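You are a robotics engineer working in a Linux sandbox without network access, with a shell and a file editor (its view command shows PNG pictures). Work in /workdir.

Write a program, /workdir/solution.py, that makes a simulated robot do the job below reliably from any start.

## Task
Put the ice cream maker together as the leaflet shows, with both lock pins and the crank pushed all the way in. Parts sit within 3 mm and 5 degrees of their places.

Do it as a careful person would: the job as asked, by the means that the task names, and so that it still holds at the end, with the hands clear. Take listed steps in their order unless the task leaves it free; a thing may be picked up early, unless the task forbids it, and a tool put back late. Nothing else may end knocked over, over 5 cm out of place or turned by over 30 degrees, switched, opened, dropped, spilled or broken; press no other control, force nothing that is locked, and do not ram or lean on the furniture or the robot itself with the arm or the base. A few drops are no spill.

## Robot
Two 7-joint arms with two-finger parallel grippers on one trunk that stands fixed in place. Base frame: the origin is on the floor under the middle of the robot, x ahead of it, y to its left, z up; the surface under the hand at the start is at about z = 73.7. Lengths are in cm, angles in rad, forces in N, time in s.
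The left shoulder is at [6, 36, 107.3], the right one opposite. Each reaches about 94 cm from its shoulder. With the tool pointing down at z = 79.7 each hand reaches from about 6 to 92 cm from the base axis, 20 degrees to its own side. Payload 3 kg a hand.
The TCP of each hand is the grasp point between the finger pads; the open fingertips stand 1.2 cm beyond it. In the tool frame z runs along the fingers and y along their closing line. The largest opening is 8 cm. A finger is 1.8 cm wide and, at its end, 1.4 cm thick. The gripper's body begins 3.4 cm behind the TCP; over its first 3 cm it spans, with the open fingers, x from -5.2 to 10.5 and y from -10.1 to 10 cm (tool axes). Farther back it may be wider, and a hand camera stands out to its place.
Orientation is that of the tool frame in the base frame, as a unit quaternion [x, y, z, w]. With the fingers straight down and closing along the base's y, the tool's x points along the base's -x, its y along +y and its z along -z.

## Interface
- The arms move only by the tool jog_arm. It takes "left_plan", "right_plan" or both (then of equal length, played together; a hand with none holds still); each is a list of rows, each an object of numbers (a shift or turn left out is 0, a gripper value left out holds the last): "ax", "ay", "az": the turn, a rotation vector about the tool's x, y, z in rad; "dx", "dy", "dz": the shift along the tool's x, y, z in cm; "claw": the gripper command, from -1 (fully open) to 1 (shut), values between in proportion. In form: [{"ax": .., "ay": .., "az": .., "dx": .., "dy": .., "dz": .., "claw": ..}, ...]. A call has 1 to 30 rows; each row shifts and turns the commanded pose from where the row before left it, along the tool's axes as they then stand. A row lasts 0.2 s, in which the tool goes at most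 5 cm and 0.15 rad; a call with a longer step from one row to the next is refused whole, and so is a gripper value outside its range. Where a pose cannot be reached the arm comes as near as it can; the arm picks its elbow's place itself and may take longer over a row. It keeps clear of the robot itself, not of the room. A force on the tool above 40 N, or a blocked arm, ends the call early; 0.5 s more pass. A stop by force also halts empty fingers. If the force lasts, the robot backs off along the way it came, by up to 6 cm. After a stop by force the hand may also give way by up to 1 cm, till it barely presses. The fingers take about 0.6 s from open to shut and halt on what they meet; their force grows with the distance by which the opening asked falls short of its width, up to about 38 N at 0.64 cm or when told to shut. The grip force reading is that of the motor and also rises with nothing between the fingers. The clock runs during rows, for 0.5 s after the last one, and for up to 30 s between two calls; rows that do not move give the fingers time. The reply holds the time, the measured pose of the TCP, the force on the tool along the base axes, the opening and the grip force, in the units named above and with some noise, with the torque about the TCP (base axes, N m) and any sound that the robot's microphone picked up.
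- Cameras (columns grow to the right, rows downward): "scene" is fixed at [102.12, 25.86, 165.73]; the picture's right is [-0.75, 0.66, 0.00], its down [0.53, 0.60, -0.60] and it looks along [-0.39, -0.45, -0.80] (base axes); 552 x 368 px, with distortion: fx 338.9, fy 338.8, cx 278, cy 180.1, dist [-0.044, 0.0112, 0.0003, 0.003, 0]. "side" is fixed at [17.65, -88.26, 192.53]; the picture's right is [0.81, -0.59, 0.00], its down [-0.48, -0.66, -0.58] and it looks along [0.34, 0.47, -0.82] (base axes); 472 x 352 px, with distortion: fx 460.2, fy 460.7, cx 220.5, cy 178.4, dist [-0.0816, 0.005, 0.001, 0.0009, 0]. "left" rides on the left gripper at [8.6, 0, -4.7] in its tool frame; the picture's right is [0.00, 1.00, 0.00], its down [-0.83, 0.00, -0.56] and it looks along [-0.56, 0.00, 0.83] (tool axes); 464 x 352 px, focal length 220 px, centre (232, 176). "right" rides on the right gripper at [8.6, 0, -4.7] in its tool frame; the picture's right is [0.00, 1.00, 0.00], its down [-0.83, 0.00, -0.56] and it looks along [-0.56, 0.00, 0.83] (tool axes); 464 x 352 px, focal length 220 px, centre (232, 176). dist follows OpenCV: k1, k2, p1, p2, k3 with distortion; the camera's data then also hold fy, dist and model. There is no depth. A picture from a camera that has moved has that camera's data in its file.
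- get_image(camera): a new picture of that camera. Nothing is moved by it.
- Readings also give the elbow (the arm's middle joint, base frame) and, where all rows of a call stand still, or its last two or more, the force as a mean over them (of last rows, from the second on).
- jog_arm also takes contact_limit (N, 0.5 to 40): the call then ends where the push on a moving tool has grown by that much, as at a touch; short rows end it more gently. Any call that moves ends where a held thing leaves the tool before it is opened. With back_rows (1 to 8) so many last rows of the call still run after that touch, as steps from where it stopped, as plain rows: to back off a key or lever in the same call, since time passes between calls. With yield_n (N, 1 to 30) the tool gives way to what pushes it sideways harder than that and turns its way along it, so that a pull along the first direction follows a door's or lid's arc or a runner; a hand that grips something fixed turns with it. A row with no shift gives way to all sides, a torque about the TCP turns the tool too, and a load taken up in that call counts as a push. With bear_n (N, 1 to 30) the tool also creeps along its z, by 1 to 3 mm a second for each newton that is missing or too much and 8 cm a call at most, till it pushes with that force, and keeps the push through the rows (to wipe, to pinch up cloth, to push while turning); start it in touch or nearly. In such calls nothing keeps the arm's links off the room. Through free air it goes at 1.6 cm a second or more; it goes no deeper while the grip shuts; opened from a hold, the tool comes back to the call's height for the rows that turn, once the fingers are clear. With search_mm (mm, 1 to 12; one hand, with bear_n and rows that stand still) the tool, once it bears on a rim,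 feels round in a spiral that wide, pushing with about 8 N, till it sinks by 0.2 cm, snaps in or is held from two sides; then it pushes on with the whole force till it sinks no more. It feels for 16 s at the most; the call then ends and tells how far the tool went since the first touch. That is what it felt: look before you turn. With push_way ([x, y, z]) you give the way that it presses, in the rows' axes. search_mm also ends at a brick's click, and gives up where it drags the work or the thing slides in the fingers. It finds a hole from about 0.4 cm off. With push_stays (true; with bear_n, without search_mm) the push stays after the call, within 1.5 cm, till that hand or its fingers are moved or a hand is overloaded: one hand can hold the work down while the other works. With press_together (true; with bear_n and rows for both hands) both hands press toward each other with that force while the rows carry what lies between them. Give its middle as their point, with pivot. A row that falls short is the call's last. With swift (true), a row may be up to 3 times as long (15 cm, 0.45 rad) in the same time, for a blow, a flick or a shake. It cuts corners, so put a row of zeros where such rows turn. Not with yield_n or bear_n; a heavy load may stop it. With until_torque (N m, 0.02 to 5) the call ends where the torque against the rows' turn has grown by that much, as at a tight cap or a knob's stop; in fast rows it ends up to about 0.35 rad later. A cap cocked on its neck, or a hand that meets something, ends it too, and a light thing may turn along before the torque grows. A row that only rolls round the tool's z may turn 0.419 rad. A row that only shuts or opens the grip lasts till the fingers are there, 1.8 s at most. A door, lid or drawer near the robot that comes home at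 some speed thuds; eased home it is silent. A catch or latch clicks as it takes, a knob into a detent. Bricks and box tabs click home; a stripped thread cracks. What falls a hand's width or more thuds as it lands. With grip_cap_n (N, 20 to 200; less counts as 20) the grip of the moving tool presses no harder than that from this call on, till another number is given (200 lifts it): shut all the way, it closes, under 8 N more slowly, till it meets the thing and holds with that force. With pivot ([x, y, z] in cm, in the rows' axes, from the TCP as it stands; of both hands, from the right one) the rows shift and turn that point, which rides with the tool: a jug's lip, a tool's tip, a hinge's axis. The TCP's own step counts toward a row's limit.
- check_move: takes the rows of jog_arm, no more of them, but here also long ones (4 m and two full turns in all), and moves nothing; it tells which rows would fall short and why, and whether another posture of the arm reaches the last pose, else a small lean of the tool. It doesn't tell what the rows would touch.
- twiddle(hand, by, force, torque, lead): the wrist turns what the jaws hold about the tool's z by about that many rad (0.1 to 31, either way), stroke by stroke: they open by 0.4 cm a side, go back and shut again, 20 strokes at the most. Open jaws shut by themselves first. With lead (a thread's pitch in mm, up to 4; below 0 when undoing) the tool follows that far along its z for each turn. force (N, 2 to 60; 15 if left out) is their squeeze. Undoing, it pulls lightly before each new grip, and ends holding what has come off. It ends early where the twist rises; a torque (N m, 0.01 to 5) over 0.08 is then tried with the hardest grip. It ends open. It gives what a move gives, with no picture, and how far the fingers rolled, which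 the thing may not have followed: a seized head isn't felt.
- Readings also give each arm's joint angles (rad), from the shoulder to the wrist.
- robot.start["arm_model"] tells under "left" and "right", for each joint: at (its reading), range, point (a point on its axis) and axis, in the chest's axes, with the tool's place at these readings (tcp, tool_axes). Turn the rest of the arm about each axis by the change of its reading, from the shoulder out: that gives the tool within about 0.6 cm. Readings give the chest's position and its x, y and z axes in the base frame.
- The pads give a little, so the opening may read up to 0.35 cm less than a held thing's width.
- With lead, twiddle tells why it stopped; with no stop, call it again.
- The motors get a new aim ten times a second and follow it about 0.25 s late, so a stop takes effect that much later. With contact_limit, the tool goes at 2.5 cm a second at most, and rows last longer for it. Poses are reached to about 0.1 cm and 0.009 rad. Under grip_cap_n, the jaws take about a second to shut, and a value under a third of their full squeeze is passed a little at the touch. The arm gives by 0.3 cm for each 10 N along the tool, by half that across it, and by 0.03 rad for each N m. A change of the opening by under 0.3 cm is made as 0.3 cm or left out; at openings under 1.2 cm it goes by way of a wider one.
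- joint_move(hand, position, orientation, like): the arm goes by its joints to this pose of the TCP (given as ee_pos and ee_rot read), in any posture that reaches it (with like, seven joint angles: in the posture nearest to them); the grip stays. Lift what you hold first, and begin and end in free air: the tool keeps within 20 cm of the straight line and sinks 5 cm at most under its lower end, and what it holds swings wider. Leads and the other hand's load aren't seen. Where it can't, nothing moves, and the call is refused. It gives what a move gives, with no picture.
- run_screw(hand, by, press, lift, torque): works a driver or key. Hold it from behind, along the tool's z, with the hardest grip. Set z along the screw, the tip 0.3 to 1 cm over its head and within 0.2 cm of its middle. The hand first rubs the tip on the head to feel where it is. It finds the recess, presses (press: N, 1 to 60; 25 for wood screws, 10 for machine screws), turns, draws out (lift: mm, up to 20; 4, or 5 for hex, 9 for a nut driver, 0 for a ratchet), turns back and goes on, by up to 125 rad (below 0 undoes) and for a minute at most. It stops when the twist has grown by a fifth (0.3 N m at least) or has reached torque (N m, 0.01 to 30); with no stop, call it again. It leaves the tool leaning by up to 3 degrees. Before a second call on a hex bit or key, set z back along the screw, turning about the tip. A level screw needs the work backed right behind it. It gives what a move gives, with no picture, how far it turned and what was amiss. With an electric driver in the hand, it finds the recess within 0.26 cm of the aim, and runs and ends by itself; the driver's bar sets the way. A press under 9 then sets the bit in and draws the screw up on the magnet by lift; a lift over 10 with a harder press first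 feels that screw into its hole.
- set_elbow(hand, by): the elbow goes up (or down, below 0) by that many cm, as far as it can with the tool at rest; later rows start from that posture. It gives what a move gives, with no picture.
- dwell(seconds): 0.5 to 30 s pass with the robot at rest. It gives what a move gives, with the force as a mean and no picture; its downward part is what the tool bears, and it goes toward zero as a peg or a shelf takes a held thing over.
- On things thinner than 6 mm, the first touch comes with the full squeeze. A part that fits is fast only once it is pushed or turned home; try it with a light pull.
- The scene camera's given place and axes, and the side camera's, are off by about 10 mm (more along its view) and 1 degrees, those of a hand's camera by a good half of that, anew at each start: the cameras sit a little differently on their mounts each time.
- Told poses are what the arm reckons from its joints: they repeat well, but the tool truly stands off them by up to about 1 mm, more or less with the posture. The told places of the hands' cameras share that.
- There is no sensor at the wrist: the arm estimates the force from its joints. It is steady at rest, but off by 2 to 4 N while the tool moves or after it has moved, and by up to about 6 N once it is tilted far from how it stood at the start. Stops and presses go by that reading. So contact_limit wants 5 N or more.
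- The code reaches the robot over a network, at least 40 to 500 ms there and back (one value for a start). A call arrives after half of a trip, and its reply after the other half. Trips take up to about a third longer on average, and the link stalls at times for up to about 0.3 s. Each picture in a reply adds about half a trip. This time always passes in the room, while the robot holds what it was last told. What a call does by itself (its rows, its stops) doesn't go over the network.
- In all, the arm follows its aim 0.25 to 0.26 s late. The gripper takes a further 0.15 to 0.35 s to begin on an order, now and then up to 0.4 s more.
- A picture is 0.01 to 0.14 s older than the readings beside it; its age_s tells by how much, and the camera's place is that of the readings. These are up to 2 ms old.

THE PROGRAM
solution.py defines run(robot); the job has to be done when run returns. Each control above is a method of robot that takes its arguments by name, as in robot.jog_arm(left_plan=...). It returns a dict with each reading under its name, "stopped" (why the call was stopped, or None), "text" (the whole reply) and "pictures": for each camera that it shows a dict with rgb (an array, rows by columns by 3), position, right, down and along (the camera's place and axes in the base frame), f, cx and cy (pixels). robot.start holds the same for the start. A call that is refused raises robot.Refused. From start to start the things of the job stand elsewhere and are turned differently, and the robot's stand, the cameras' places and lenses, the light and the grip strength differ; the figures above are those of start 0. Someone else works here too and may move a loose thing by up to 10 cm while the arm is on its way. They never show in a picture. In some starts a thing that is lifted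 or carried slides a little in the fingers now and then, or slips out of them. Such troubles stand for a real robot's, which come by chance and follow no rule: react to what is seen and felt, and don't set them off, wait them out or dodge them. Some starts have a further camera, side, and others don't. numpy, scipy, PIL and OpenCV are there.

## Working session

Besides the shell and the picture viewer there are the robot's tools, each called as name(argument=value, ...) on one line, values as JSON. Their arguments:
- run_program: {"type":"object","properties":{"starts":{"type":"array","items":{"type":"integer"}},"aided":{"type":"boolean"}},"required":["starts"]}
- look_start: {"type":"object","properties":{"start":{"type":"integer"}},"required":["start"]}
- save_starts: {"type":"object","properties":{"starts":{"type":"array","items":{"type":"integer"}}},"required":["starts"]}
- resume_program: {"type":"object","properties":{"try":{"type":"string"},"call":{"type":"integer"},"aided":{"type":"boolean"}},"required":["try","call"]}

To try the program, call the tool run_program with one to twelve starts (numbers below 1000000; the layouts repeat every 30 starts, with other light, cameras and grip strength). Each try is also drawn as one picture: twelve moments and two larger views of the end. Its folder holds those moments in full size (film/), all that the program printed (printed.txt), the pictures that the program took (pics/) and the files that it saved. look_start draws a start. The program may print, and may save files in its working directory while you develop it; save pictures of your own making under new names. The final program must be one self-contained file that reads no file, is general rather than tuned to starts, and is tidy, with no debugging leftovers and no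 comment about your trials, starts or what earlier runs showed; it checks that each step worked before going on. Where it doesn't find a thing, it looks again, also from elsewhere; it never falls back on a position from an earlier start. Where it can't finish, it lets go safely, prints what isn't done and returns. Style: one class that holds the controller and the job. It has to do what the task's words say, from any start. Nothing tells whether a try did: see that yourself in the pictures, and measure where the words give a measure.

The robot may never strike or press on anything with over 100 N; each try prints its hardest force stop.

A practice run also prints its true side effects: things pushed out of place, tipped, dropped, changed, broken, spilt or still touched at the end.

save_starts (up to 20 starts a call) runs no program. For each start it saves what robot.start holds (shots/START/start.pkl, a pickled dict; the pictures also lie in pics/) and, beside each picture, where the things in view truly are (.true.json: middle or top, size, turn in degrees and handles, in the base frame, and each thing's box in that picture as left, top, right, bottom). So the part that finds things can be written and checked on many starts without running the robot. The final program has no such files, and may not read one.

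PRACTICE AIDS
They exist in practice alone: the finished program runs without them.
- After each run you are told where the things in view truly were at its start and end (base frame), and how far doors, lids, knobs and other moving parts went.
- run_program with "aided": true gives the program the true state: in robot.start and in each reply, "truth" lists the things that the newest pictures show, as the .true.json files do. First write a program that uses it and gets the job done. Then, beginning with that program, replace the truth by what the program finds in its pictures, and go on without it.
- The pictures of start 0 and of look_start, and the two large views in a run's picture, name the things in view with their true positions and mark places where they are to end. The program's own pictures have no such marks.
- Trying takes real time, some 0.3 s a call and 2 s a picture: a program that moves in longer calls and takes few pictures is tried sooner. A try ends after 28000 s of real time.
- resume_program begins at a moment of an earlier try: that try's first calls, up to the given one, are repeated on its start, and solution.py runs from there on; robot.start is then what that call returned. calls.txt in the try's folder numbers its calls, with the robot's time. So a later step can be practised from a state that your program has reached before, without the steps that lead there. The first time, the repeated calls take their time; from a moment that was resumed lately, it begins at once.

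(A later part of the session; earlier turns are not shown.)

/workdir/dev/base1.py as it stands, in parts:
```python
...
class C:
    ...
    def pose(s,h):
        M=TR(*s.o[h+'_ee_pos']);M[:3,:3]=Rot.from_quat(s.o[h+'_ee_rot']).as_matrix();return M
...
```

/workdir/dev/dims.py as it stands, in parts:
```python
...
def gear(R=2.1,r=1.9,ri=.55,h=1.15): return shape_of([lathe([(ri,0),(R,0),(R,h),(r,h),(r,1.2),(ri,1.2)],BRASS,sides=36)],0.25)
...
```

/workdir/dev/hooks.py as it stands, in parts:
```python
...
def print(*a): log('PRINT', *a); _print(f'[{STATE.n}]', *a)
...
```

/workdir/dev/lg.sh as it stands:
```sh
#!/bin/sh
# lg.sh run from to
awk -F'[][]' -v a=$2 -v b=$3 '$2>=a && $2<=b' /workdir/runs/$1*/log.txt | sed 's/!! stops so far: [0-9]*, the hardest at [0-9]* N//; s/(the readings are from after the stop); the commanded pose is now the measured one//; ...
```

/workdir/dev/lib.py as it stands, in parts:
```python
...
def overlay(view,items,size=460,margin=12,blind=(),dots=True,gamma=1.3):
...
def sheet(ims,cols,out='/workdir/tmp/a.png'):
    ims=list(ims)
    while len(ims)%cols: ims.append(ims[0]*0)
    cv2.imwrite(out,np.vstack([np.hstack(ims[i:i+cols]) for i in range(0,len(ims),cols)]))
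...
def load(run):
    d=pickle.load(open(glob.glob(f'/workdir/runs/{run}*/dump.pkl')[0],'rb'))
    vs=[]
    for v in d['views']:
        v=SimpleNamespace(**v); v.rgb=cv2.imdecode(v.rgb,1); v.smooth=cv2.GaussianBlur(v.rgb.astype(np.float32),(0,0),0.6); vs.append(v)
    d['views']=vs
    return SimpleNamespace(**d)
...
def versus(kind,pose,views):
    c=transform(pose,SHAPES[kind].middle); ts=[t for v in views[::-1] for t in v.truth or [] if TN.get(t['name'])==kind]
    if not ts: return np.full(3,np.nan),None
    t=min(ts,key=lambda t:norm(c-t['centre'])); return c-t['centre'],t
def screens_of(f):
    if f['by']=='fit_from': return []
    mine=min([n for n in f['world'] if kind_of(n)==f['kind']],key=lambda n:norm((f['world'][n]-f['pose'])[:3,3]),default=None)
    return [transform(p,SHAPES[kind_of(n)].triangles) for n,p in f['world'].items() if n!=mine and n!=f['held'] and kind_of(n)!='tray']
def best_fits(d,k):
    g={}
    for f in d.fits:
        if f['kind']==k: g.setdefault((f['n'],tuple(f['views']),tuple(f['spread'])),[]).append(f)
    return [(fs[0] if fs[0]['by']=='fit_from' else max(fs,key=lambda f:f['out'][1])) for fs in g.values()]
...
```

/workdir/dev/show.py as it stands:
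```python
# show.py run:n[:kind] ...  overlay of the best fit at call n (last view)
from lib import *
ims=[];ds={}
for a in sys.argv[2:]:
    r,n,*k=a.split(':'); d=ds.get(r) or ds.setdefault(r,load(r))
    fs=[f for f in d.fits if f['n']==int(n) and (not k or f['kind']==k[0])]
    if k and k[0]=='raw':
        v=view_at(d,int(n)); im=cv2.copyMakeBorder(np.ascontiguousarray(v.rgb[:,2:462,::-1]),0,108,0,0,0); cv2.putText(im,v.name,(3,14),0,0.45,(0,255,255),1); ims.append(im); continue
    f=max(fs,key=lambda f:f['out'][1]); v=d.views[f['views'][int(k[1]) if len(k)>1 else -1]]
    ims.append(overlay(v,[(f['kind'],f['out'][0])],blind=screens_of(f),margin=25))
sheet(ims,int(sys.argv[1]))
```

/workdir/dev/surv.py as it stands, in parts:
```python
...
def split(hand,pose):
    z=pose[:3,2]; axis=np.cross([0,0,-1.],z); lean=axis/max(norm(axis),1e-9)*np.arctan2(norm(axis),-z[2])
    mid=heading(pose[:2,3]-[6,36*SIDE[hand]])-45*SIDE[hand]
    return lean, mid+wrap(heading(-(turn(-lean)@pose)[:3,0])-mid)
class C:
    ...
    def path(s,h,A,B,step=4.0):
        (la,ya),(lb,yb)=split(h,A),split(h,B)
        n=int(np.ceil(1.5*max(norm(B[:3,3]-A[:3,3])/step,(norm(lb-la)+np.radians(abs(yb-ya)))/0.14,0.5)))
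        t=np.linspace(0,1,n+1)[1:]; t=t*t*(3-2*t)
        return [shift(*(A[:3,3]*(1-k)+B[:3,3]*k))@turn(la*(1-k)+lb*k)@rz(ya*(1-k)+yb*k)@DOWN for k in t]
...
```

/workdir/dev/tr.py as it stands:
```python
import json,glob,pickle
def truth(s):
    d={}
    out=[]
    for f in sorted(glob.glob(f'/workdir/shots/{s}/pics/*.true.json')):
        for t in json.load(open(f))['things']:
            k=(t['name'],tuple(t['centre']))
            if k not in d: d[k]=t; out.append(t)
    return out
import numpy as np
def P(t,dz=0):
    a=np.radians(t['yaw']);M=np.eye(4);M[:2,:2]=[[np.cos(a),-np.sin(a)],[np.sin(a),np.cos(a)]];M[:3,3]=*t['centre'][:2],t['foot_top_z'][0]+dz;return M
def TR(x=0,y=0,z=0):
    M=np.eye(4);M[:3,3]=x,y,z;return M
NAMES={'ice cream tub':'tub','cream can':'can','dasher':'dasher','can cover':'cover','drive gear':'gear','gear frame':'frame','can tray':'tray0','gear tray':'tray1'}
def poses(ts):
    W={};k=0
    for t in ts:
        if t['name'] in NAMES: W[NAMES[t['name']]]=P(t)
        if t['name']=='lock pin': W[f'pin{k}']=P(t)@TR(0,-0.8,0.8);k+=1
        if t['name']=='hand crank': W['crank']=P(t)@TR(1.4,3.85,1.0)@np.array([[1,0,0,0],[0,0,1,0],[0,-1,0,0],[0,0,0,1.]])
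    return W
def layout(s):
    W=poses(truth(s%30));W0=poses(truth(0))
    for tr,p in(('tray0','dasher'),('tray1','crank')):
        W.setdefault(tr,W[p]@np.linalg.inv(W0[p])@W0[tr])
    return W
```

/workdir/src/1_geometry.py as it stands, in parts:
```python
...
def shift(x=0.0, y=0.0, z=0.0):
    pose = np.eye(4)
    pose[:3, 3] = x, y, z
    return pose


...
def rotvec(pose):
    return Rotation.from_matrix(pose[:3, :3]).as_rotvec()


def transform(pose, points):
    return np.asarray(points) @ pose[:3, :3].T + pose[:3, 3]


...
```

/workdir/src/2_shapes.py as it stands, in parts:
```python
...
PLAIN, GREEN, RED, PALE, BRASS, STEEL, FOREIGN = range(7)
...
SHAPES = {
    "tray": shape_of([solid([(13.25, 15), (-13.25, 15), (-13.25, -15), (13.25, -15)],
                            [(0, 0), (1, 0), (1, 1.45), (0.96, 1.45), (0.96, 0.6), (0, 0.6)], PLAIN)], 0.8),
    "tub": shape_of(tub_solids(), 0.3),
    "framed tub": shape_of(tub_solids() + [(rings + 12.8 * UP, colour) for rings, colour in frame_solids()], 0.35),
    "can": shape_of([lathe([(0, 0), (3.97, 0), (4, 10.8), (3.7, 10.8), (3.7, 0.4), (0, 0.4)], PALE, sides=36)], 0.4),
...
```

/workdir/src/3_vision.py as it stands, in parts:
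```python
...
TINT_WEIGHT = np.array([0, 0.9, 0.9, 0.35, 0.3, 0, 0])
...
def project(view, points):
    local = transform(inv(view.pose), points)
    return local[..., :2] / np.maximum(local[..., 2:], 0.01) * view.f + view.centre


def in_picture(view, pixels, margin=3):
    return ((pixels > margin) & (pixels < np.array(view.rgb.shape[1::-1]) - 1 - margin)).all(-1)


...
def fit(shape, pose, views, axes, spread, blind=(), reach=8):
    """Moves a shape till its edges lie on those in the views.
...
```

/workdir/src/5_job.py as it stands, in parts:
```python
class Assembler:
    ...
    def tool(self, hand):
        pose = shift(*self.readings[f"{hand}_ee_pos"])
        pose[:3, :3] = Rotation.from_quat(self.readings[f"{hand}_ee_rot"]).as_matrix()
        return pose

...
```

View /workdir/tmp/a.png

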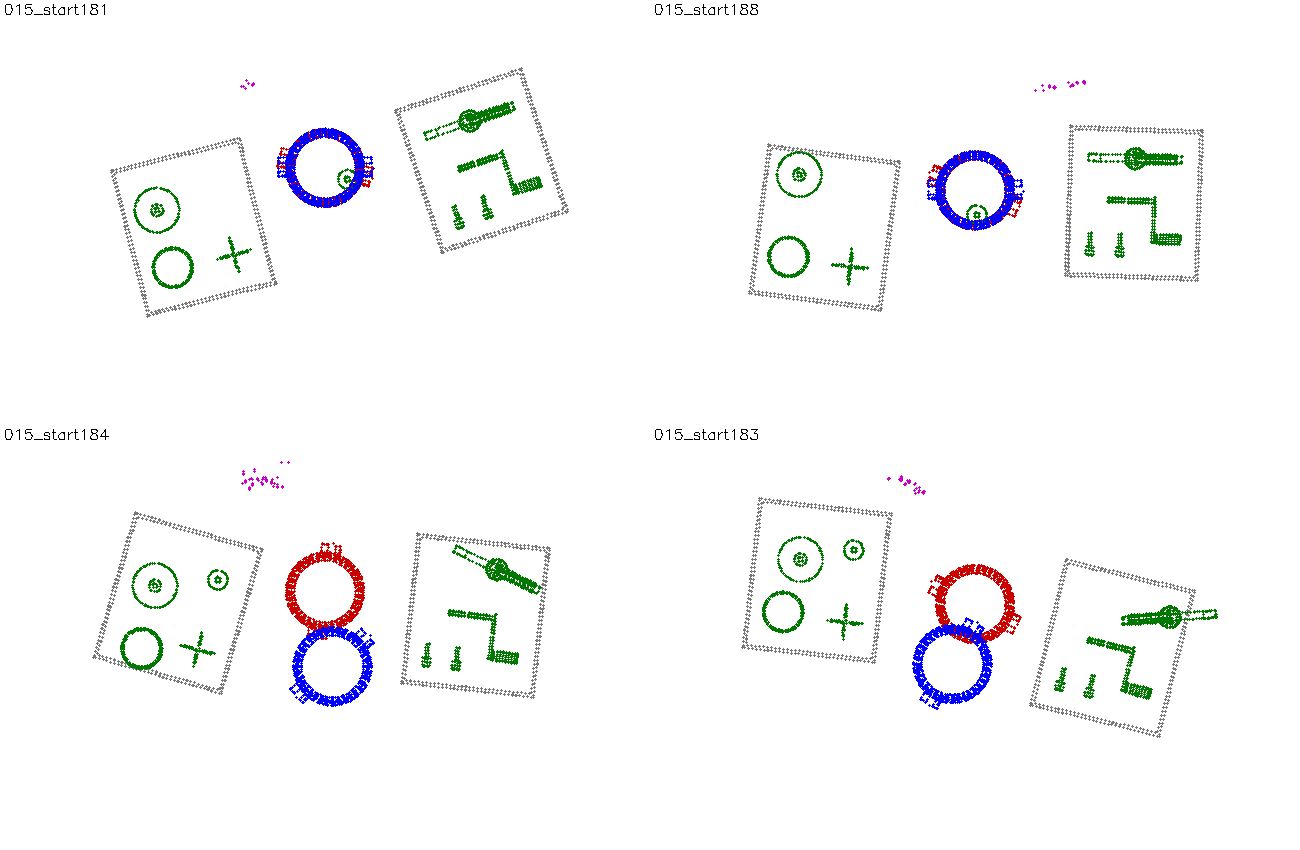

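```bash
cd /workdir/dev && export OMP_NUM_THREADS=1 OPENBLAS_NUM_THREADS=1; for r in ../runs/015_*; do echo $(basename $r) $(grep -E '(refit|held).* gear ' $r/log.txt | sed -E 's/^\[([0-9]+)\].* share ([0-9.]+).*/\1:\2/'); done; cat > /tmp/a.py <<'E'
import sys; sys.path.insert(0,'/workdir/dev')
from lib import *
ims=[]
for r in ('015_start181','015_start188','015_start186'):
    d=load(r)
    fs=[f for f in best_fits(d,'gear') if norm(versus('gear',f['out'][0],[d.views[i] for i in f['views']])[0])<0.5]
    p=fs[0]['out'][0]
    vs=sorted([v for v in d.views[:14] if in_picture(v,project(v,p[:3,3]),10)],key=lambda v:norm(v.pose[:3,3]-p[:3,3]))
    ims+=[overlay(v,[('gear',p)],size=230,dots=False) for v in vs[:2]]
    for f in (fs[1],fs[3],fs[-3] if '186' not in r else fs[5],fs[-1]):
        ims.append(overlay(d.views[f['views'][0]],[('gear',f['out'][0])],size=230,dots=False))
    print(r,[(round(f['out'][1],2),f['out'][0][:2,3].round()) for f in d.fits if f['kind']=='gear' and f['n']<40])
sheet(ims,6)
E
python /tmp/a.py
```

```text
015_start180 30:0.56 173:0.48 177:0.36 179:0.45 185:0.49 188:0.48 190:0.48 192:0.48 201:0.38
015_start181 30:0.52 139:0.05 139:0.00 156:0.49 161:0.37 165:0.33 167:0.45 173:0.54 176:0.49 178:0.47 180:0.48 190:0.35
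015_start182 30:0.49 161:0.42 166:0.34 168:0.46 175:0.45 178:0.45 180:0.47 182:0.40 191:0.42
015_start183 30:0.52 218:0.55 223:0.39 225:0.54 231:0.50 234:0.51 236:0.51 238:0.49 247:0.34
015_start184 30:0.48 150:0.38 154:0.38 156:0.50 164:0.37 167:0.58 169:0.56 171:0.58 180:0.34
015_start185 30:0.51 165:0.38 169:0.34 171:0.39 177:0.44 180:0.50 182:0.50 184:0.44 194:0.35
015_start186 30:0.38 178:0.28 178:0.29 195:0.37 200:0.30 204:0.31 206:0.37 214:0.46 217:0.46 219:0.49 221:0.46 230:0.28 238:0.30 238:0.07 255:0.21 266:0.29 266:0.10 283:0.21 294:0.30 294:0.08 311:0.21
015_start187 30:0.43 153:0.41 157:0.37 159:0.06 169:0.09 169:0.36 173:0.37 177:0.39 179:0.50 185:0.53 188:0.58 190:0.58 192:0.59 203:0.39
015_start188 30:0.49 164:0.00 164:0.14 181:0.41 186:0.30 190:0.27 192:0.46 199:0.45 202:0.56 204:0.55 206:0.55 218:0.38
015_start189 30:0.48 174:0.39 178:0.36 180:0.08 190:0.10 190:0.35 194:0.40 198:0.37 200:0.47 206:0.50 209:0.52 211:0.52 213:0.41 224:0.35
015_start181 [(np.float64(0.44), array([78., 38.])), (np.float64(0.23), array([55., 50.])), (np.float64(0.13), array([96., 36.])), (np.float64(0.15), array([64., 26.])), (np.float64(0.16), array([64., 33.])), (np.float64(0.52), array([79., 12.]))]
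015_start188 [(np.float64(0.39), array([76., 43.])), (np.float64(0.23), array([78., 19.])), (np.float64(0.25), array([79., 20.])), (np.float64(0.49), array([72., 20.])), (np.float64(0.12), array([74., 17.]))]
015_start186 [(np.float64(0.38), array([81., 40.])), (np.float64(0.13), array([97., 14.])), (np.float64(0.12), array([75.,  9.])), (np.float64(0.17), array([ 86., -15.])), (np.float64(0.17), array([ 81., -31.])), (np.float64(0.16), array([80., 59.]))]
```

View /workdir/tmp/a.png

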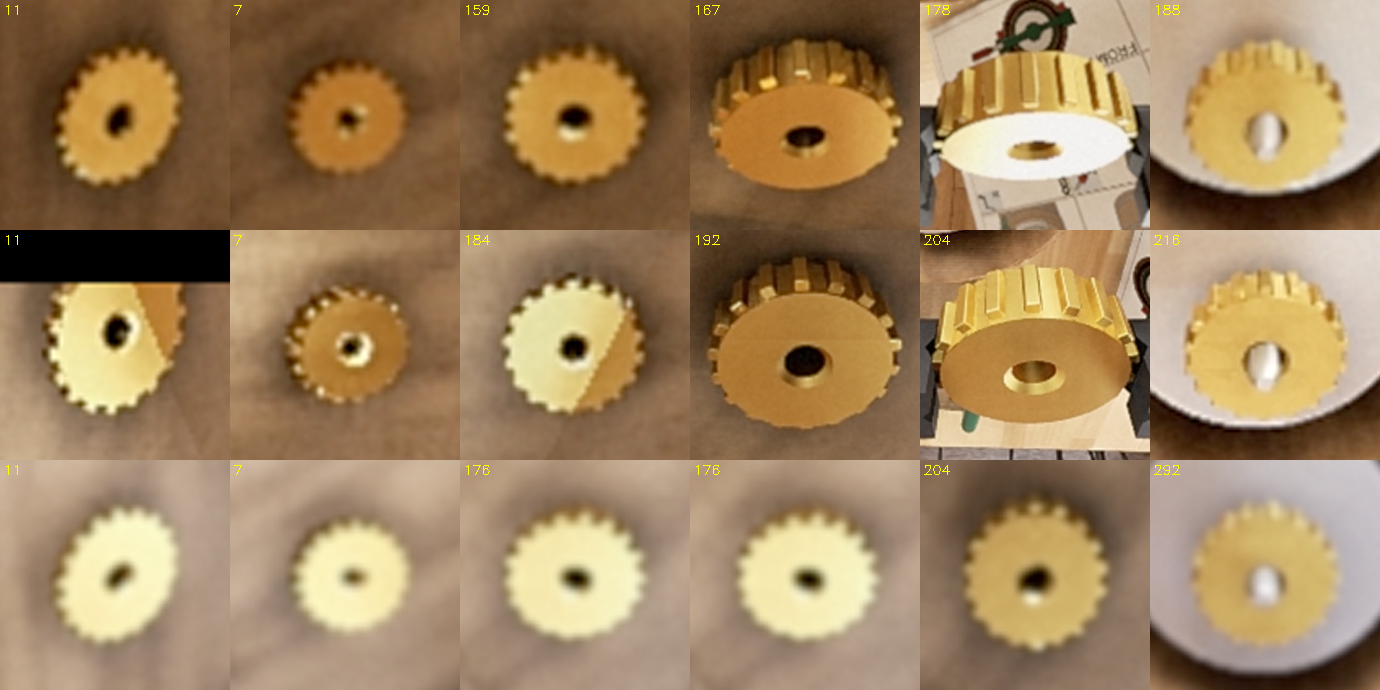

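```bash
cd /workdir/dev && export OMP_NUM_THREADS=1 OPENBLAS_NUM_THREADS=1; cat > slides.py <<'E'
from lib import *
for f in sorted(sum((glob.glob(f'/workdir/runs/{a}*/dump.pkl') for a in sys.argv[1:]),[])):
    d=pickle.load(open(f,'rb')); last={}
    seen=set()
    for ft in d['fits']:
        if ft['by']!='fit_from' or ft['n'] in seen: continue
        seen.add(ft['n']); v=SimpleNamespace(**d['views'][ft['views'][0]]); e,t=versus(ft['kind'],ft['out'][0],[v])
        if t is None or norm(e)>3: continue
        p=transform(inv(v.tool),t['centre']); h=inv(v.tool)@ft['out'][0]
        if ft['held'] in last and ft['n']-last[ft['held']][2]<16 and norm(p-last[ft['held']][0])>0.2:
            print(f.split('/')[3],ft['n'],ft['held'],'slid',p-last[ft['held']][0],'est turn',np.degrees(rotvec(h@inv(last[ft['held']][1]))).round(1),'tilt',t['tilt'],'down in tool',-v.tool[2,:3],'err',e)
        last[ft['held']]=(p,h,ft['n'])
E
python slides.py 012 014 015; grep -h -B3 'slipped out' ../runs/01[24]_*/log.txt | cut -c1-140
```

```text
014_start152 253 frame slid [-0.12 -0.01  0.2 ] est turn [ 0.7  2.2 -0.4] tilt 3 down in tool [-0.  0.  1.] err [-0.09 -0.01 -0.01]
014_start160 120 cover slid [ 0.06 -0.02  0.52] est turn [-0.8  2.2  0.3] tilt 0 down in tool [0.17 0.   0.98] err [ 0.31 -0.1   0.44]
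015_start180 221 frame slid [ 0.02 -0.08  0.36] est turn [ 1.5 -2.6 -1.2] tilt 4 down in tool [-0.01 -0.01  1.  ] err [-0.01 -0.03 -0.02]
015_start187 293 pin 1 slid [ 0.17 -0.04  0.36] est turn [0.  2.4 0.4] tilt 27 down in tool [ 0.17 -0.25  0.95] err [0.14 0.09 0.17]
[306]    . r pick>take_hold>set_fingers 1 t 537.2 [65.82 -3.08 88.38] F [-1.  1. -0.] w 1.47 27.0   
[307]    . r pick>move 5 t 538.8 [65.69 -2.99 91.22] F [ -1.   4. -14.] w 1.47 27.3   
[308]    . r pick>move 3 t 539.9 [65.79 -3.05 96.84] F [-0.  1. -1.] w 0.0 20.6   !! stopped in row 3 (right hand): the held thing left the 
[308] PRINT pin 1: the pin 1 slipped out of the fingers
--
[172]    . l pick>take_hold>set_fingers 1 t 314.7 [85.74  3.81 75.79] F [-2. -2.  0.] w 3.96 29.0   
[173]    . l pick>move 5 t 316.3 [85.69  3.81 78.81] F [-3. -2. -2.] w 3.96 29.6   
[174]    . l pick>move 8 t 317.9 [85.74  3.8  88.13] F [-2. -1. -0.] w 0.0 21.4   !! stopped in row 5 (left hand): the held thing left the t
[174] PRINT gear: the gear slipped out of the fingers
--
[239]    . r pick>take_hold>set_fingers 1 t 429.5 [ 61.4  -11.11  76.51] F [ 0. -1. -0.] w 1.47 30.6   
[240]    . r pick>move 5 t 431.2 [ 61.42 -11.1   79.53] F [ 1. -0. -2.] w 1.47 31.1   
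[241]    . r pick>move 8 t 432.8 [ 61.41 -11.09  90.95] F [-1. -2. -0.] w 0.0 22.9   !! stopped in row 5 (right hand): the held thing left t
[241] PRINT pin 1: the pin 1 slipped out of the fingers
```

```bash
cd /workdir/dev && export OMP_NUM_THREADS=1 OPENBLAS_NUM_THREADS=1; cat > heldpin.py <<'E'
from lib import *
import lib
cases=[]
cf='/workdir/tmp/heldpin.pkl'
if not os.path.exists(cf):
  for f in sorted(glob.glob('/workdir/runs/01[45]*/dump.pkl')):
    r=f.split('/')[3]; d=load(r); seen=set(); lastn=-99
    for ft in d.fits:
        if ft['by']!='fit_from' or ft['kind']!='pin' or ft['n'] in seen: continue
        seen.add(ft['n']); v=d.views[ft['views'][0]]
        if ft['n']-lastn>20: cases.append([r,inv(v.tool)@ft['pose'],[]])
        lastn=ft['n']; cases[-1][2].append(v)
  pickle.dump(cases,open(cf,'wb'))
cases=pickle.load(open(cf,'rb'))
def test(title,spread,tw,chain=True,starts=(0,),verbose=False):
    lib.TINT_WEIGHT[RED]=tw; E=[];S=[]
    for r,h0,vs in cases:
        h=h0
        for k,v in enumerate(vs):
            p,s=max((fit(SHAPES['pin'],v.tool@shift(z=z)@(h if chain else h0),[v],v.tool,spread) for z in starts),key=lambda r:r[1]); h=inv(v.tool)@p
            e,t=versus('pin',p,[v])
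            if t is None or norm(e)>2: continue
            et=e@v.tool[:3,:3]; E.append([*et,np.degrees(rotvec(h@inv(h0)))[1]]); S.append(s)
            if verbose: print(r,v.name,round(s,2),np.array(E[-1]))
    E=np.array(E); print(title,len(E),'mean',E.mean(0),'sd',E.std(0),'max',abs(E).max(0),'share',np.percentile(S,[0,10,50]).round(2))
if __name__=='__main__':
    print(len(cases))
    test('old',(0.25,0.1,0.25,1.5,3,2),0.9)
    test('tight',(0.08,0.05,0.25,1,1.5,1),0.9)
    test('tight .5',(0.08,0.05,0.25,1,1.5,1),0.5)
    test('tight 0',(0.08,0.05,0.25,1,1.5,1),0)
    test('old .5',(0.25,0.1,0.25,1.5,3,2),0.5)
    test('tight nochain',(0.08,0.05,0.25,1,1.5,1),0.9,False)
    test('tight nochain .5',(0.1,0.05,0.25,1,2,1),0.5,False)
    test('tight nochain .5 2 starts',(0.1,0.05,0.25,1,2,1),0.5,False,(0,0.4))
E
python heldpin.py
```

```text
18
old 66 mean [-0.09 -0.03  0.05  0.16] sd [0.09 0.04 0.09 0.53] max [0.27 0.11 0.27 2.21] share [0.   0.17 0.34]
tight 66 mean [-0.02 -0.02  0.    0.11] sd [0.11 0.05 0.09 0.3 ] max [0.26 0.26 0.27 0.93] share [0.   0.2  0.34]
tight .5 66 mean [-0.02 -0.02  0.01  0.07] sd [0.11 0.05 0.09 0.31] max [0.26 0.26 0.28 0.9 ] share [0.   0.23 0.41]
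tight 0 66 mean [-0.02 -0.02  0.01  0.03] sd [0.11 0.06 0.09 0.32] max [0.27 0.26 0.28 0.89] share [0.   0.22 0.49]
old .5 66 mean [-0.09 -0.02  0.05  0.14] sd [0.08 0.05 0.09 0.67] max [0.27 0.11 0.25 2.93] share [0.   0.21 0.39]
tight nochain 66 mean [-0.01 -0.01  0.    0.04] sd [0.12 0.06 0.09 0.17] max [0.28 0.26 0.27 0.41] share [0.16 0.23 0.34]
tight nochain .5 66 mean [-0.02 -0.02  0.01  0.03] sd [0.11 0.05 0.09 0.3 ] max [0.27 0.26 0.26 1.07] share [0.2  0.27 0.4 ]
tight nochain .5 2 starts 66 mean [-0.02 -0.02  0.01 -0.  ] sd [0.11 0.05 0.09 0.3 ] max [0.24 0.26 0.26 1.07] share [0.2  0.27 0.4 ]
```

```bash
cd /workdir/dev && export OMP_NUM_THREADS=1 OPENBLAS_NUM_THREADS=1; python -c "
from heldpin import *
test('x',(0.12,0.1,0.25,1,2,1),0.5,False,(0,0.4),True)" | sed 's/_start/:/' | paste - - | cut -c1-150
```

```text
014:149 253 0.36 [-0.21 -0.09  0.09 -0.1 ]	014:149 270 0.28 [-0.19 -0.04  0.06 -0.1 ]
014:149 272 0.2 [-0.19 -0.06  0.07 -0.09]	014:149 274 0.26 [-0.21 -0.08  0.09 -0.09]
014:151 256 0.4 [-0.15 -0.02  0.05 -1.05]	014:152 284 0.24 [ 0.07  0.1  -0.3   0.46]
014:155 262 0.39 [-0.07  0.01 -0.03 -0.2 ]	014:155 277 0.47 [ 0.01 -0.01 -0.05  0.14]
014:155 279 0.42 [-0.01 -0.01 -0.12 -0.31]	014:155 281 0.46 [-0.04 -0.   -0.04  0.2 ]
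015:180 252 0.34 [-0.13 -0.03  0.08 -0.15]	015:180 266 0.27 [-0.06 -0.06  0.1  -0.1 ]
015:180 268 0.24 [-0.14 -0.    0.13 -0.11]	015:180 270 0.24 [-0.1  -0.02  0.2  -0.05]
015:180 302 0.44 [-0.02 -0.09  0.04 -0.05]	015:180 315 0.45 [0.06 0.03 0.05 0.55]
015:180 317 0.44 [ 0.   -0.04  0.06  0.53]	015:180 319 0.19 [0.03 0.01 0.13 0.14]
015:182 247 0.46 [-0.05 -0.11  0.12  0.24]	015:182 260 0.47 [-0.05 -0.07  0.16  0.15]
015:182 262 0.23 [-0.08  0.    0.09 -0.09]	015:182 264 0.24 [-0.03 -0.08  0.18 -0.03]
015:182 296 0.36 [-0.01  0.    0.14  0.15]	015:182 308 0.44 [-0.03 -0.04  0.09  0.37]
015:182 310 0.41 [-0.04  0.04  0.04  0.18]	015:182 312 0.44 [-0.04 -0.04  0.05  0.15]
015:183 298 0.34 [ 0.08 -0.03 -0.   -0.03]	015:183 310 0.42 [ 0.12  0.02 -0.01  0.3 ]
015:183 312 0.44 [ 0.02 -0.03 -0.04  0.07]	015:183 314 0.45 [ 0.13  0.03 -0.03  0.32]
015:183 368 0.45 [ 0.18  0.03 -0.04  0.01]	015:183 380 0.41 [ 0.15  0.03 -0.01  0.21]
015:183 382 0.45 [ 0.22  0.05 -0.06  0.  ]	015:183 384 0.41 [ 0.2  -0.01 -0.09 -0.12]
015:183 435 0.31 [ 0.14 -0.04  0.02  0.08]	015:183 449 0.46 [ 0.08 -0.06  0.05 -0.1 ]
015:183 451 0.38 [ 0.13 -0.09  0.01 -0.15]	015:183 453 0.45 [ 0.07 -0.01  0.01 -0.07]
015:184 231 0.41 [-0.02 -0.1  -0.1   0.19]	015:184 242 0.4 [ 0.04 -0.02 -0.08  0.32]
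015:184 244 0.37 [-0.    0.    0.    0.35]	015:184 246 0.43 [ 0.02  0.02 -0.04  0.07]
015:185 245 0.52 [-0.03 -0.02  0.02 -0.2 ]	015:185 258 0.48 [-0.08  0.02  0.06 -0.59]
015:185 260 0.47 [-0.    0.08  0.07 -0.53]	015:185 262 0.54 [-0.09  0.04  0.08 -0.71]
015:185 294 0.42 [-0.12 -0.02  0.01 -0.81]	015:185 304 0.39 [-0.05 -0.04  0.02 -0.13]
015:185 306 0.48 [-0.09 -0.02  0.09  0.3 ]	015:185 308 0.36 [-0.03 -0.09  0.04 -0.43]
015:187 282 0.44 [-0.07 -0.03  0.08 -0.17]	015:187 293 0.27 [-0.2   0.02 -0.26  0.29]
015:187 295 0.36 [-0.12  0.01 -0.07  0.21]	015:187 297 0.32 [-0.19 -0.02 -0.11  0.06]
015:187 327 0.45 [-0.11 -0.04  0.01 -0.24]	015:187 339 0.44 [-0.09 -0.02  0.01 -0.14]
015:187 341 0.47 [-0.09  0.02  0.05 -0.3 ]	015:187 343 0.29 [-0.08 -0.05  0.05 -0.15]
015:189 276 0.45 [-0.08  0.   -0.09 -0.2 ]	015:189 287 0.51 [ 0.01 -0.05 -0.11  0.16]
015:189 289 0.45 [ 0.06 -0.01 -0.11  0.19]	015:189 291 0.46 [-0.01 -0.09 -0.14  0.05]
015:189 340 0.45 [-0.11 -0.1  -0.03 -0.01]	015:189 351 0.23 [-0.15  0.01  0.04  0.03]
015:189 353 0.24 [-0.13 -0.1   0.    0.2 ]	015:189 355 0.25 [-0.13 -0.06  0.06  0.1 ]
x 66 mean [-0.03 -0.02  0.01 -0.01] sd [0.1  0.04 0.09 0.29] max [0.22 0.11 0.3  1.05] share [0.19 0.24 0.41]	
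```

```bash
cd /workdir/dev && export OMP_NUM_THREADS=1 OPENBLAS_NUM_THREADS=1; cat > /tmp/a.py <<'E'
import sys; sys.path.insert(0,'/workdir/dev')
from heldpin import *
test('a',(0.25,0.1,0.25,1,2,1),0.5,False,(0,0.3,0.6))
test('b',(0.25,0.1,0.25,1,2,1),0.3,False,(-0.2,0,0.2,0.4,0.6))
test('c',(0.25,0.1,0.25,1.5,3,2),0.5,False,(-0.2,0,0.2,0.4,0.6))
ims=[]
for r,h0,vs in cases:
    for v in vs:
        if (r[-3:],v.name) in (('152','284'),('187','293'),('187','297'),('180','270'),('189','355'),('149','272'),('185','262'),('182','264')):
            p,s=max((fit(SHAPES['pin'],v.tool@shift(z=z)@h0,[v],v.tool,(0.25,0.1,0.25,1.5,3,2)) for z in (-0.2,0,0.2,0.4,0.6)),key=lambda r:r[1])
            print(r,v.name,round(s,2),versus('pin',p,[v])[0]@v.tool[:3,:3],np.degrees(rotvec(inv(v.tool)@p@inv(h0))))
            ims.append(overlay(v,[('pin',p)],size=340,margin=25))
sheet(ims,4)
E
python /tmp/a.py
```

```text
a 66 mean [-0.09 -0.02  0.05 -0.03] sd [0.08 0.05 0.1  0.25] max [0.25 0.11 0.39 1.05] share [0.21 0.24 0.39]
b 66 mean [-0.06 -0.03  0.02  0.01] sd [0.09 0.05 0.09 0.35] max [0.33 0.12 0.29 1.16] share [0.24 0.39 0.47]
c 66 mean [-0.06 -0.02  0.03  0.2 ] sd [0.1  0.05 0.09 0.9 ] max [0.34 0.12 0.25 3.83] share [0.24 0.37 0.45]
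014_start149 272 0.24 [-0.16 -0.06 -0.02] [-0.02  0.07 -0.07]
014_start152 284 0.27 [ 0.04  0.1  -0.22] [ 0.37  1.84 -0.01]
015_start180 270 0.29 [-0.04 -0.02  0.14] [0.03 0.3  0.1 ]
015_start182 264 0.47 [ 0.03 -0.1   0.14] [0.07 0.4  0.15]
015_start185 262 0.53 [-0.07  0.04  0.06] [ 0.04 -0.69  0.13]
015_start187 293 0.39 [-0.16 -0.   -0.19] [-0.05  1.79  0.36]
015_start187 297 0.44 [-0.14 -0.01 -0.11] [-0.08  3.56  0.12]
015_start189 355 0.42 [-0.05 -0.08  0.01] [0.11 0.47 0.03]
```

View /workdir/tmp/a.png

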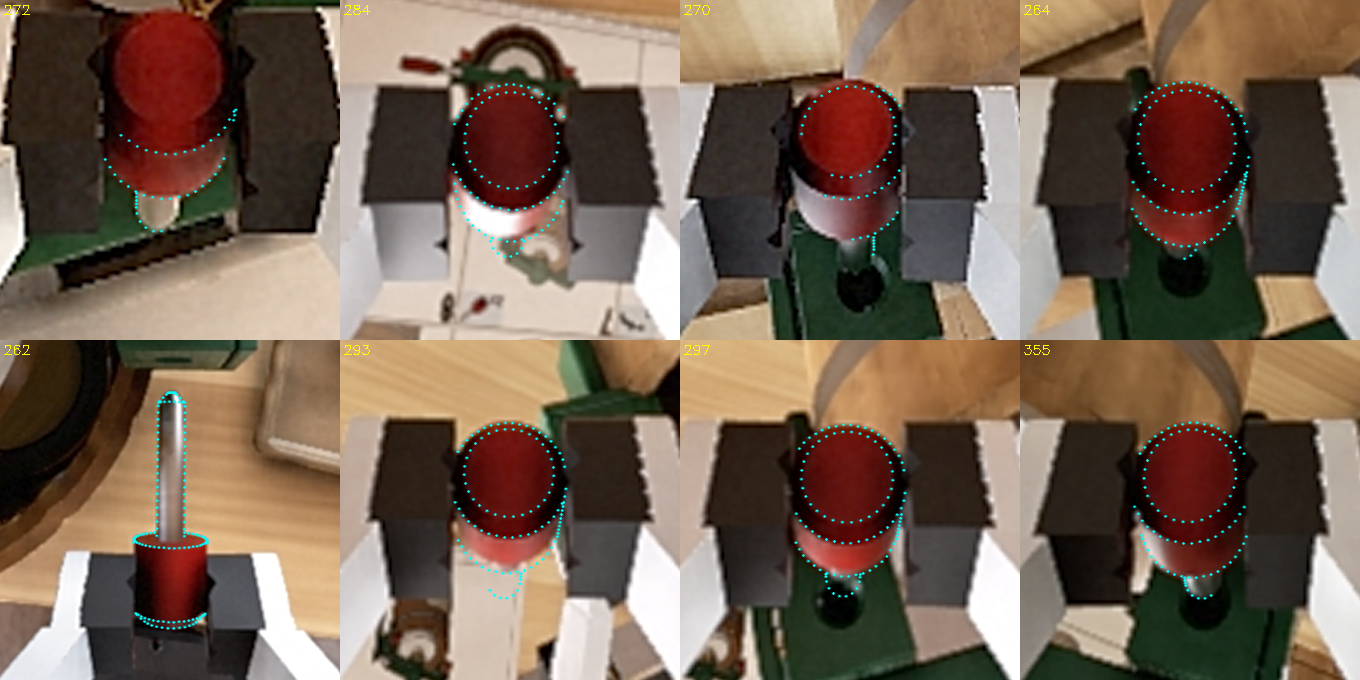

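```bash
cd /workdir/dev && export OMP_NUM_THREADS=1 OPENBLAS_NUM_THREADS=1; python -c "
from heldpin import *
test('chain .9',(0.2,0.1,0.25,1.5,3,2),0.9,True,(0,-0.2,0.2,0.4))
test('nochain .9',(0.2,0.1,0.25,1.5,3,2),0.9,False,(0,-0.2,0.2,0.4,0.6))
test('chain .7',(0.2,0.1,0.25,1.5,3,2),0.7,True,(0,-0.2,0.2,0.4))
" ; cat > shares.py <<'E'
from lib import *
S={}
for f in sorted(sum((glob.glob(f'/workdir/runs/{a}*/dump.pkl') for a in sys.argv[1:]),[])):
    d=pickle.load(open(f,'rb')); V=[SimpleNamespace(**v) for v in d['views']]
    g={}
    for ft in d['fits']:
        if ft['by']=='fit_from' or ft['kind'] in('framed tub',): continue
        e,t=versus(ft['kind'],ft['out'][0],[V[i] for i in ft['views']])
        if t is None: continue
        ok='true' if norm(e)<0.6 else 'false' if norm(e)>1.5 else None
        if ok:
            ctx='survey' if len(ft['views'])>4 else 'seat' if ft['out'][0][2,3]>d['table']+5 or ('tub' in ft['world'] and ft['kind']!='tub' and norm((ft['out'][0]-ft['world']['tub'])[:2,3])<7) else 'near'
            k=(ft['kind'],ctx,ok); g[k+(ft['n'],)]=max(g.get(k+(ft['n'],),0),ft['out'][1])
    for k,s in g.items(): S.setdefault(k[:3],[]).append((round(float(s),2),f.split('/')[3][-3:]+':'+str(k[3])))
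for k in sorted(S):
    v=sorted(S[k],reverse=k[2]=='false'); print(*k,len(v),'median',v[len(v)//2][0],*(f'{a}({b})' for a,b in v[:4]))
E
python shares.py 014 015
```

```text
chain .9 66 mean [-0.05 -0.03  0.02  0.21] sd [0.07 0.04 0.09 1.05] max [0.24 0.11 0.32 5.64] share [0.2  0.3  0.41]
nochain .9 66 mean [-0.05 -0.02  0.02  0.13] sd [0.08 0.05 0.09 0.63] max [0.23 0.12 0.32 3.52] share [0.2  0.27 0.4 ]
chain .7 66 mean [-0.05 -0.03  0.02  0.21] sd [0.08 0.05 0.09 0.97] max [0.26 0.11 0.25 5.31] share [0.24 0.35 0.43]
can near false 5 median 0.15 0.18(183:111) 0.16(155:72) 0.15(186:70) 0.11(186:60)
can near true 70 median 0.69 0.5(149:70) 0.5(158:60) 0.52(157:52) 0.53(149:76)
can seat true 30 median 0.72 0.56(157:85) 0.56(158:99) 0.57(149:100) 0.57(158:117)
can survey false 22 median 0.2 0.28(186:30) 0.24(162:30) 0.23(188:30) 0.23(185:30)
can survey true 22 median 0.58 0.46(158:30) 0.48(155:30) 0.53(181:30) 0.54(159:30)
cover near false 2 median 0.08 0.14(188:125) 0.08(188:115)
cover near true 60 median 0.66 0.47(155:146) 0.49(149:137) 0.5(149:141) 0.54(182:132)
cover seat true 19 median 0.68 0.53(149:168) 0.63(126:151) 0.64(157:156) 0.64(185:161)
cover survey false 22 median 0.21 0.34(155:30) 0.32(185:30) 0.23(180:30) 0.22(183:30)
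cover survey true 22 median 0.56 0.4(155:30) 0.44(185:30) 0.49(159:30) 0.5(149:30)
crank near true 9 median 0.59 0.54(187:361) 0.55(187:365) 0.56(189:379) 0.57(187:367)
crank seat false 6 median 0.13 0.17(187:403) 0.14(189:413) 0.14(187:418) 0.13(180:394)
crank seat true 6 median 0.48 0.4(189:427) 0.43(187:418) 0.44(189:413) 0.48(187:403)
crank survey false 20 median 0.34 0.37(187:30) 0.37(180:30) 0.37(152:30) 0.36(188:30)
crank survey true 20 median 0.52 0.45(126:30) 0.45(157:30) 0.48(181:30) 0.49(151:30)
dasher near true 57 median 0.61 0.49(186:110) 0.53(155:118) 0.54(153:101) 0.55(155:116)
dasher seat true 27 median 0.46 0.39(186:140) 0.4(157:120) 0.42(153:135) 0.42(160:100)
dasher survey false 22 median 0.2 0.22(185:30) 0.22(182:30) 0.22(158:30) 0.22(155:30)
dasher survey true 22 median 0.54 0.44(157:30) 0.44(186:30) 0.47(126:30) 0.48(153:30)
frame near true 39 median 0.58 0.43(184:191) 0.44(126:192) 0.44(151:213) 0.45(126:198)
frame seat true 13 median 0.55 0.38(126:224) 0.48(184:213) 0.49(151:240) 0.51(155:244)
frame survey false 20 median 0.14 0.19(186:30) 0.17(189:30) 0.17(182:30) 0.17(180:30)
frame survey true 20 median 0.55 0.42(126:30) 0.47(152:30) 0.48(153:30) 0.48(183:30)
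gear near false 9 median 0.1 0.26(187:169) 0.24(189:190) 0.17(186:178) 0.14(188:164)
gear near true 66 median 0.38 0.22(152:190) 0.27(188:190) 0.29(157:164) 0.29(186:178)
gear seat false 8 median 0.08 0.44(154:158) 0.44(154:147) 0.42(154:136) 0.4(154:169)
gear seat true 22 median 0.35 0.28(186:230) 0.29(153:290) 0.29(186:266) 0.3(153:282)
gear survey false 29 median 0.22 0.52(181:30) 0.52(154:30) 0.49(188:30) 0.46(160:30)
gear survey true 26 median 0.48 0.37(186:195) 0.38(158:30) 0.38(186:30) 0.39(188:30)
pin near false 15 median 0.22 0.39(182:336) 0.37(157:251) 0.35(187:266) 0.25(185:405)
pin near true 78 median 0.47 0.32(183:352) 0.34(152:276) 0.36(152:270) 0.36(152:274)
pin seat false 12 median 0.02 0.06(183:467) 0.03(183:531) 0.03(183:503) 0.03(183:475)
pin seat true 13 median 0.55 0.49(189:306) 0.51(183:398) 0.52(180:333) 0.52(187:357)
pin survey false 26 median 0.27 0.33(149:30) 0.32(154:30) 0.31(189:30) 0.3(188:30)
pin survey true 20 median 0.43 0.37(126:30) 0.37(152:30) 0.38(157:30) 0.39(185:30)
tray survey false 22 median 0.35 0.43(182:30) 0.41(180:30) 0.41(162:30) 0.39(154:30)
tray survey true 12 median 0.57 0.54(153:30) 0.54(184:30) 0.55(152:30) 0.55(183:30)
tub near false 15 median 0.18 0.25(189:47) 0.25(151:48) 0.24(180:47) 0.23(152:47)
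tub near true 329 median 0.41 0.26(126:224) 0.26(126:323) 0.27(126:257) 0.27(184:134)
tub survey false 25 median 0.15 0.2(151:30) 0.19(162:30) 0.19(155:30) 0.18(187:30)
tub survey true 25 median 0.43 0.32(126:253) 0.32(126:286) 0.32(126:319) 0.37(185:30)
```

```bash
cd /workdir/dev && export OMP_NUM_THREADS=1 OPENBLAS_NUM_THREADS=1; cat > geartest.py <<'E'
from lib import *
import lib,copy
cf='/workdir/tmp/gear.pkl'
if not os.path.exists(cf):
  cases=[]
  for f in sorted(glob.glob('/workdir/runs/01[45]*/dump.pkl')):
    r=f.split('/')[3]
    if r[-3:] not in ('152','157','186','188','187','189','153','181'): continue
    d=load(r); seen=set()
    for ft in d.fits:
        if ft['by']=='fit_from' or ft['kind']!='gear' or len(ft['views'])>4: continue
        vs=[d.views[i] for i in ft['views']]; e,t=versus('gear',ft['out'][0],vs)
        if t is None: continue
        ok=norm(e)<0.6
        if (ok and ft['n'] in seen) or (not ok and (ft['out'][1]<0.12 or norm(e)<1.5)): continue
        if ok: seen.add(ft['n'])
        cases.append((r,ft,vs,ok))
  pickle.dump(cases,open(cf,'wb'))
cases=pickle.load(open(cf,'rb'))
def coarse(v,k):
    if k<=1: return v
    v=copy.copy(v); v.rgb=cv2.resize(v.rgb,None,fx=1/k,fy=1/k,interpolation=cv2.INTER_AREA); v.smooth=cv2.GaussianBlur(v.rgb.astype('f4'),(0,0),0.6); v.f/=k; v.centre=(v.centre+0.5)/k-0.5
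    return v
def test(title,grain,shape=None):
    T=[];F=[];E=[]
    for r,f,vs,ok in cases:
        ws=[coarse(v,grain*v.f/norm((v.pose-f['pose'])[:3,3])) for v in vs]
        p,s=fit(shape or SHAPES['gear'],f['pose'],ws,f['axes'],f['spread'],screens_of(f),f['reach'])
        (T if ok else F).append(s)
        if ok: E.append(versus('gear',p,vs)[0])
    print(title,len(T),np.percentile(T,[0,10,50]).round(2),len(F),np.percentile(F,[50,90,100]).round(2),np.mean(E,0),np.std(E,0),abs(np.array(E)).max(0))
for g in (0,0.15,0.2,0.25): test(g,g)
E
python geartest.py
```

```text
0 48 [0.22 0.29 0.36] 13 [0.17 0.23 0.26] [-0.02 -0.01  0.03] [0.07 0.11 0.12] [0.18 0.27 0.37]
0.15 48 [0.23 0.33 0.41] 13 [0.18 0.24 0.26] [-0.03 -0.01  0.03] [0.08 0.11 0.13] [0.21 0.29 0.37]
0.2 48 [0.37 0.41 0.49] 13 [0.19 0.24 0.24] [-0.02 -0.01  0.02] [0.08 0.11 0.13] [0.21 0.3  0.43]
0.25 48 [0.39 0.45 0.52] 13 [0.2  0.24 0.27] [-0.01 -0.01  0.01] [0.09 0.11 0.14] [0.24 0.28 0.47]
```

```bash
cd /workdir/dev && export OMP_NUM_THREADS=1 OPENBLAS_NUM_THREADS=1; sh lg.sh 014_start157 241 262 150 | grep -v '] \. '; sh lg.sh 014_start152 174 200 150 | grep -v '] \. ';  for r in 187 189; do grep -E 'push_in>feel|push_home>feel|INSPECT (pin|crank)|release short' ../runs/015_start$r/log.txt | sed 's/  */ /g; s/contact_limit/cl/; s/push_in>//' | cut -c1-150 | tail -17; done; python show.py 3 014_start157:255:raw 014_start157:255:pin 014_start152:190:raw
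```

```text
[241] PRINT pin 1: the pin 1 slipped out of the fingers
[247] refit ok tub n=1 v=2 share 0.39 moved 0.04 err [ 0.17 0.14 -0.06] yaw 0.4 tilt 0.3/0
[247] ATTEMPT pin 1 t=441.4
[251] refit FAIL pin n=1 v=2 share 0.06 moved 0.17 err [-1.37 6.73 -1.45] yaw 81.5 tilt 0.0/1
[251] refit ok pin n=3 v=2 share 0.44 moved 0.21 err [0.05 0.04 0.28] yaw -179.6 tilt 0.1/130
[255] refit ok pin n=1 v=2 share 0.45 moved 0.04 err [0.03 0.05 0.24] yaw -179.3 tilt 0.1/130
[255] grip pin 1 right None
[256] grip pin 1 left None
[256] PRINT pin 1: no hand can get at the pin 1
[262] refit ok tub n=1 v=2 share 0.40 moved 0.02 err [ 0.17 0.15 -0.08] yaw 0.3 tilt 0.3/0
[262] ATTEMPT pin 1 t=470.2
[174] PRINT gear: the gear slipped out of the fingers
[181] refit ok tub n=1 v=2 share 0.40 moved 0.12 err [-0.12 -0.03 -0. ] yaw -0.3 tilt 0.0/0
[181] ATTEMPT gear t=331.4
[185] refit ok gear n=1 v=2 share 0.40 moved 0.53 err [ 0.14 -0.27 -0.37] yaw 107.9 tilt 0.8/0
[186] grip gear left [0. 0. 1.7] lean [ -0. -41. 0.] roll -113 strain 8.0
[190] refit FAIL gear n=1 v=1 share 0.22 moved 0.15 err [-0.01 -0.26 -0.37] yaw 107.9 tilt 0.8/0
[190] PRINT gear: the gear is no longer where it was
[197] refit ok tub n=1 v=2 share 0.41 moved 0.06 err [-0.08 0.01 -0.02] yaw -0.2 tilt 0.0/0
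[197] ATTEMPT gear t=362.4
[233] release short 0.15
[299] . r feel 17 t 571.9 [66.89 -0.69 89.1 ] F [-4. -6. 2.] w 1.49 24.9 {'cl': 16} Fo [-0. 2. 1.] [71.98, 6.58, 89.46] 
[300] . r push_home>feel 8 t 574.3 [67.89 0.75 89.1 ] F [-2. -7. 3.] w 1.49 24.5 {'cl': 24} Fo [-0. 2. 1.] [71.98, 6.58, 89.46] 
[301] . r push_home>feel 26 t 577.8 [68.67 1.46 89.13] F [ 2. -2. -0.] w 1.49 24.7 {'cl': 12} Fo [-1. 1. 1.] [72.25, 6.99, 89.55] !! stopped in row 13
[303] release short -0.93
[311] INSPECT pin 1 True [0.02 0.17 0.45] [-0.1 -0.02 0.14]
[345] . r feel 17 t 662.6 [54.04 9.14 88.99] F [-4. -4. 1.] w 1.49 25.7 {'cl': 16} Fo [1. 0. 0.] [58.89, 16.02, 89.35] 
[346] . r push_home>feel 7 t 664.8 [54.96 10.49 88.97] F [-6. -8. 2.] w 1.49 24.8 {'cl': 24} Fo [3. 2. 1.] [58.93, 16.11, 89.38] 
[347] . r push_home>feel 26 t 667.1 [55.17 10.93 88.98] F [-1. -0. 0.] w 1.49 24.9 {'cl': 12} Fo [1. 1. 1.] [59.04, 16.37, 89.39] !! stopped in row 8 
[349] release short -0.28
[357] INSPECT pin 2 True [0.09 0.07 0.82] [ 0.05 -0.09 0.04]
[392] . r feel 17 t 743.1 [75.91 -2.19 92.38] F [10. -5. 1.] w 0.78 25.2 {'cl': 16} Fo [-2. -2. -2.] [54.46, 15.21, 89.69] 
[393] . r push_home>feel 21 t 748.0 [71.77 0.77 92.37] F [ 7. -6. -1.] w 0.78 25.1 {'cl': 24} Fo [-2. -2. -1.] [54.45, 15.22, 89.7] 
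[394] . r push_home>feel 26 t 751.6 [71.35 0.77 92.61] F [ 3. -4. -3.] w 0.78 24.8 {'cl': 12} Fo [-1. -2. -1.] [54.2, 15.4, 89.59] !! stopped in row 1
[396] release short -0.37
[403] INSPECT crank True [-0.17 0.23 1.71] [-0.17 -0.02 -0.25]
[418] INSPECT crank True [-0.17 0.23 1.74] [-0.17 0.07 -0.22]
[252] release short 0.19
[294] . r feel 17 t 520.6 [69.9 -5.79 87.62] F [-4. -6. 0.] w 1.47 29.6 {'cl': 16} Fo [ 0. 3. -2.] [75.16, 1.56, 88.16] 
[295] . r push_home>feel 8 t 522.8 [70.89 -4.5 87.59] F [-5. -9. 0.] w 1.47 30.4 {'cl': 24} Fo [ 2. 4. -2.] [75.2, 1.65, 88.17] 
[296] . r push_home>feel 26 t 526.6 [71.91 -3.57 87.61] F [-0. -1. -1.] w 1.47 30.1 {'cl': 12} Fo [-1. 3. -1.] [75.46, 2.18, 88.23] !! stopped in row 
[298] release short -1.20
[306] INSPECT pin 1 True [0.14 0.12 0.82] [-0.13 -0.14 -0.04]
[357] . r feel 17 t 639.0 [56.98 6.56 87.69] F [-6. -7. 1.] w 1.47 30.3 {'cl': 16} Fo [ 1. 2. -0.] [64.39, 11.02, 88.14] 
[358] . r push_home>feel 8 t 641.2 [58.45 7.45 87.73] F [-8. -5. 1.] w 1.47 30.3 {'cl': 24} Fo [1. 2. 0.] [64.4, 11.04, 88.16] 
[359] . r push_home>feel 25 t 644.0 [59.11 7.98 87.75] F [-1. 1. -2.] w 1.47 30.3 {'cl': 12} Fo [-0. 2. -1.] [64.74, 11.36, 88.3] !! stopped in row 11
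[361] release short -0.75
[369] INSPECT pin 2 True [-0.04 0.13 0.93] [0.12 0.04 0.07]
[402] . r feel 17 t 710.2 [ 71.52 -13.21 91.3 ] F [ 4. -8. 0.] w 0.77 30.1 {'cl': 16} Fo [-0. 0. -2.] [60.48, 12.22, 88.38] 
[403] . r push_home>feel 21 t 715.0 [69.15 -8.9 91.23] F [ 5. -9. -1.] w 0.77 29.9 {'cl': 24} Fo [-2. 3. -2.] [60.44, 12.24, 88.39] 
[404] . r push_home>feel 25 t 718.4 [68.85 -8.35 91.3 ] F [ 3. -6. -2.] w 0.77 30.0 {'cl': 12} Fo [-0. 1. -1.] [60.36, 12.53, 88.33] !! stopped in row
[406] release short -0.40
[413] INSPECT crank True [-0.24 0.19 1.32] [-0.24 -0.08 -0.2 ]
[427] INSPECT crank True [-0.21 0.36 1. ] [-0.21 0.1 -0.36]
```

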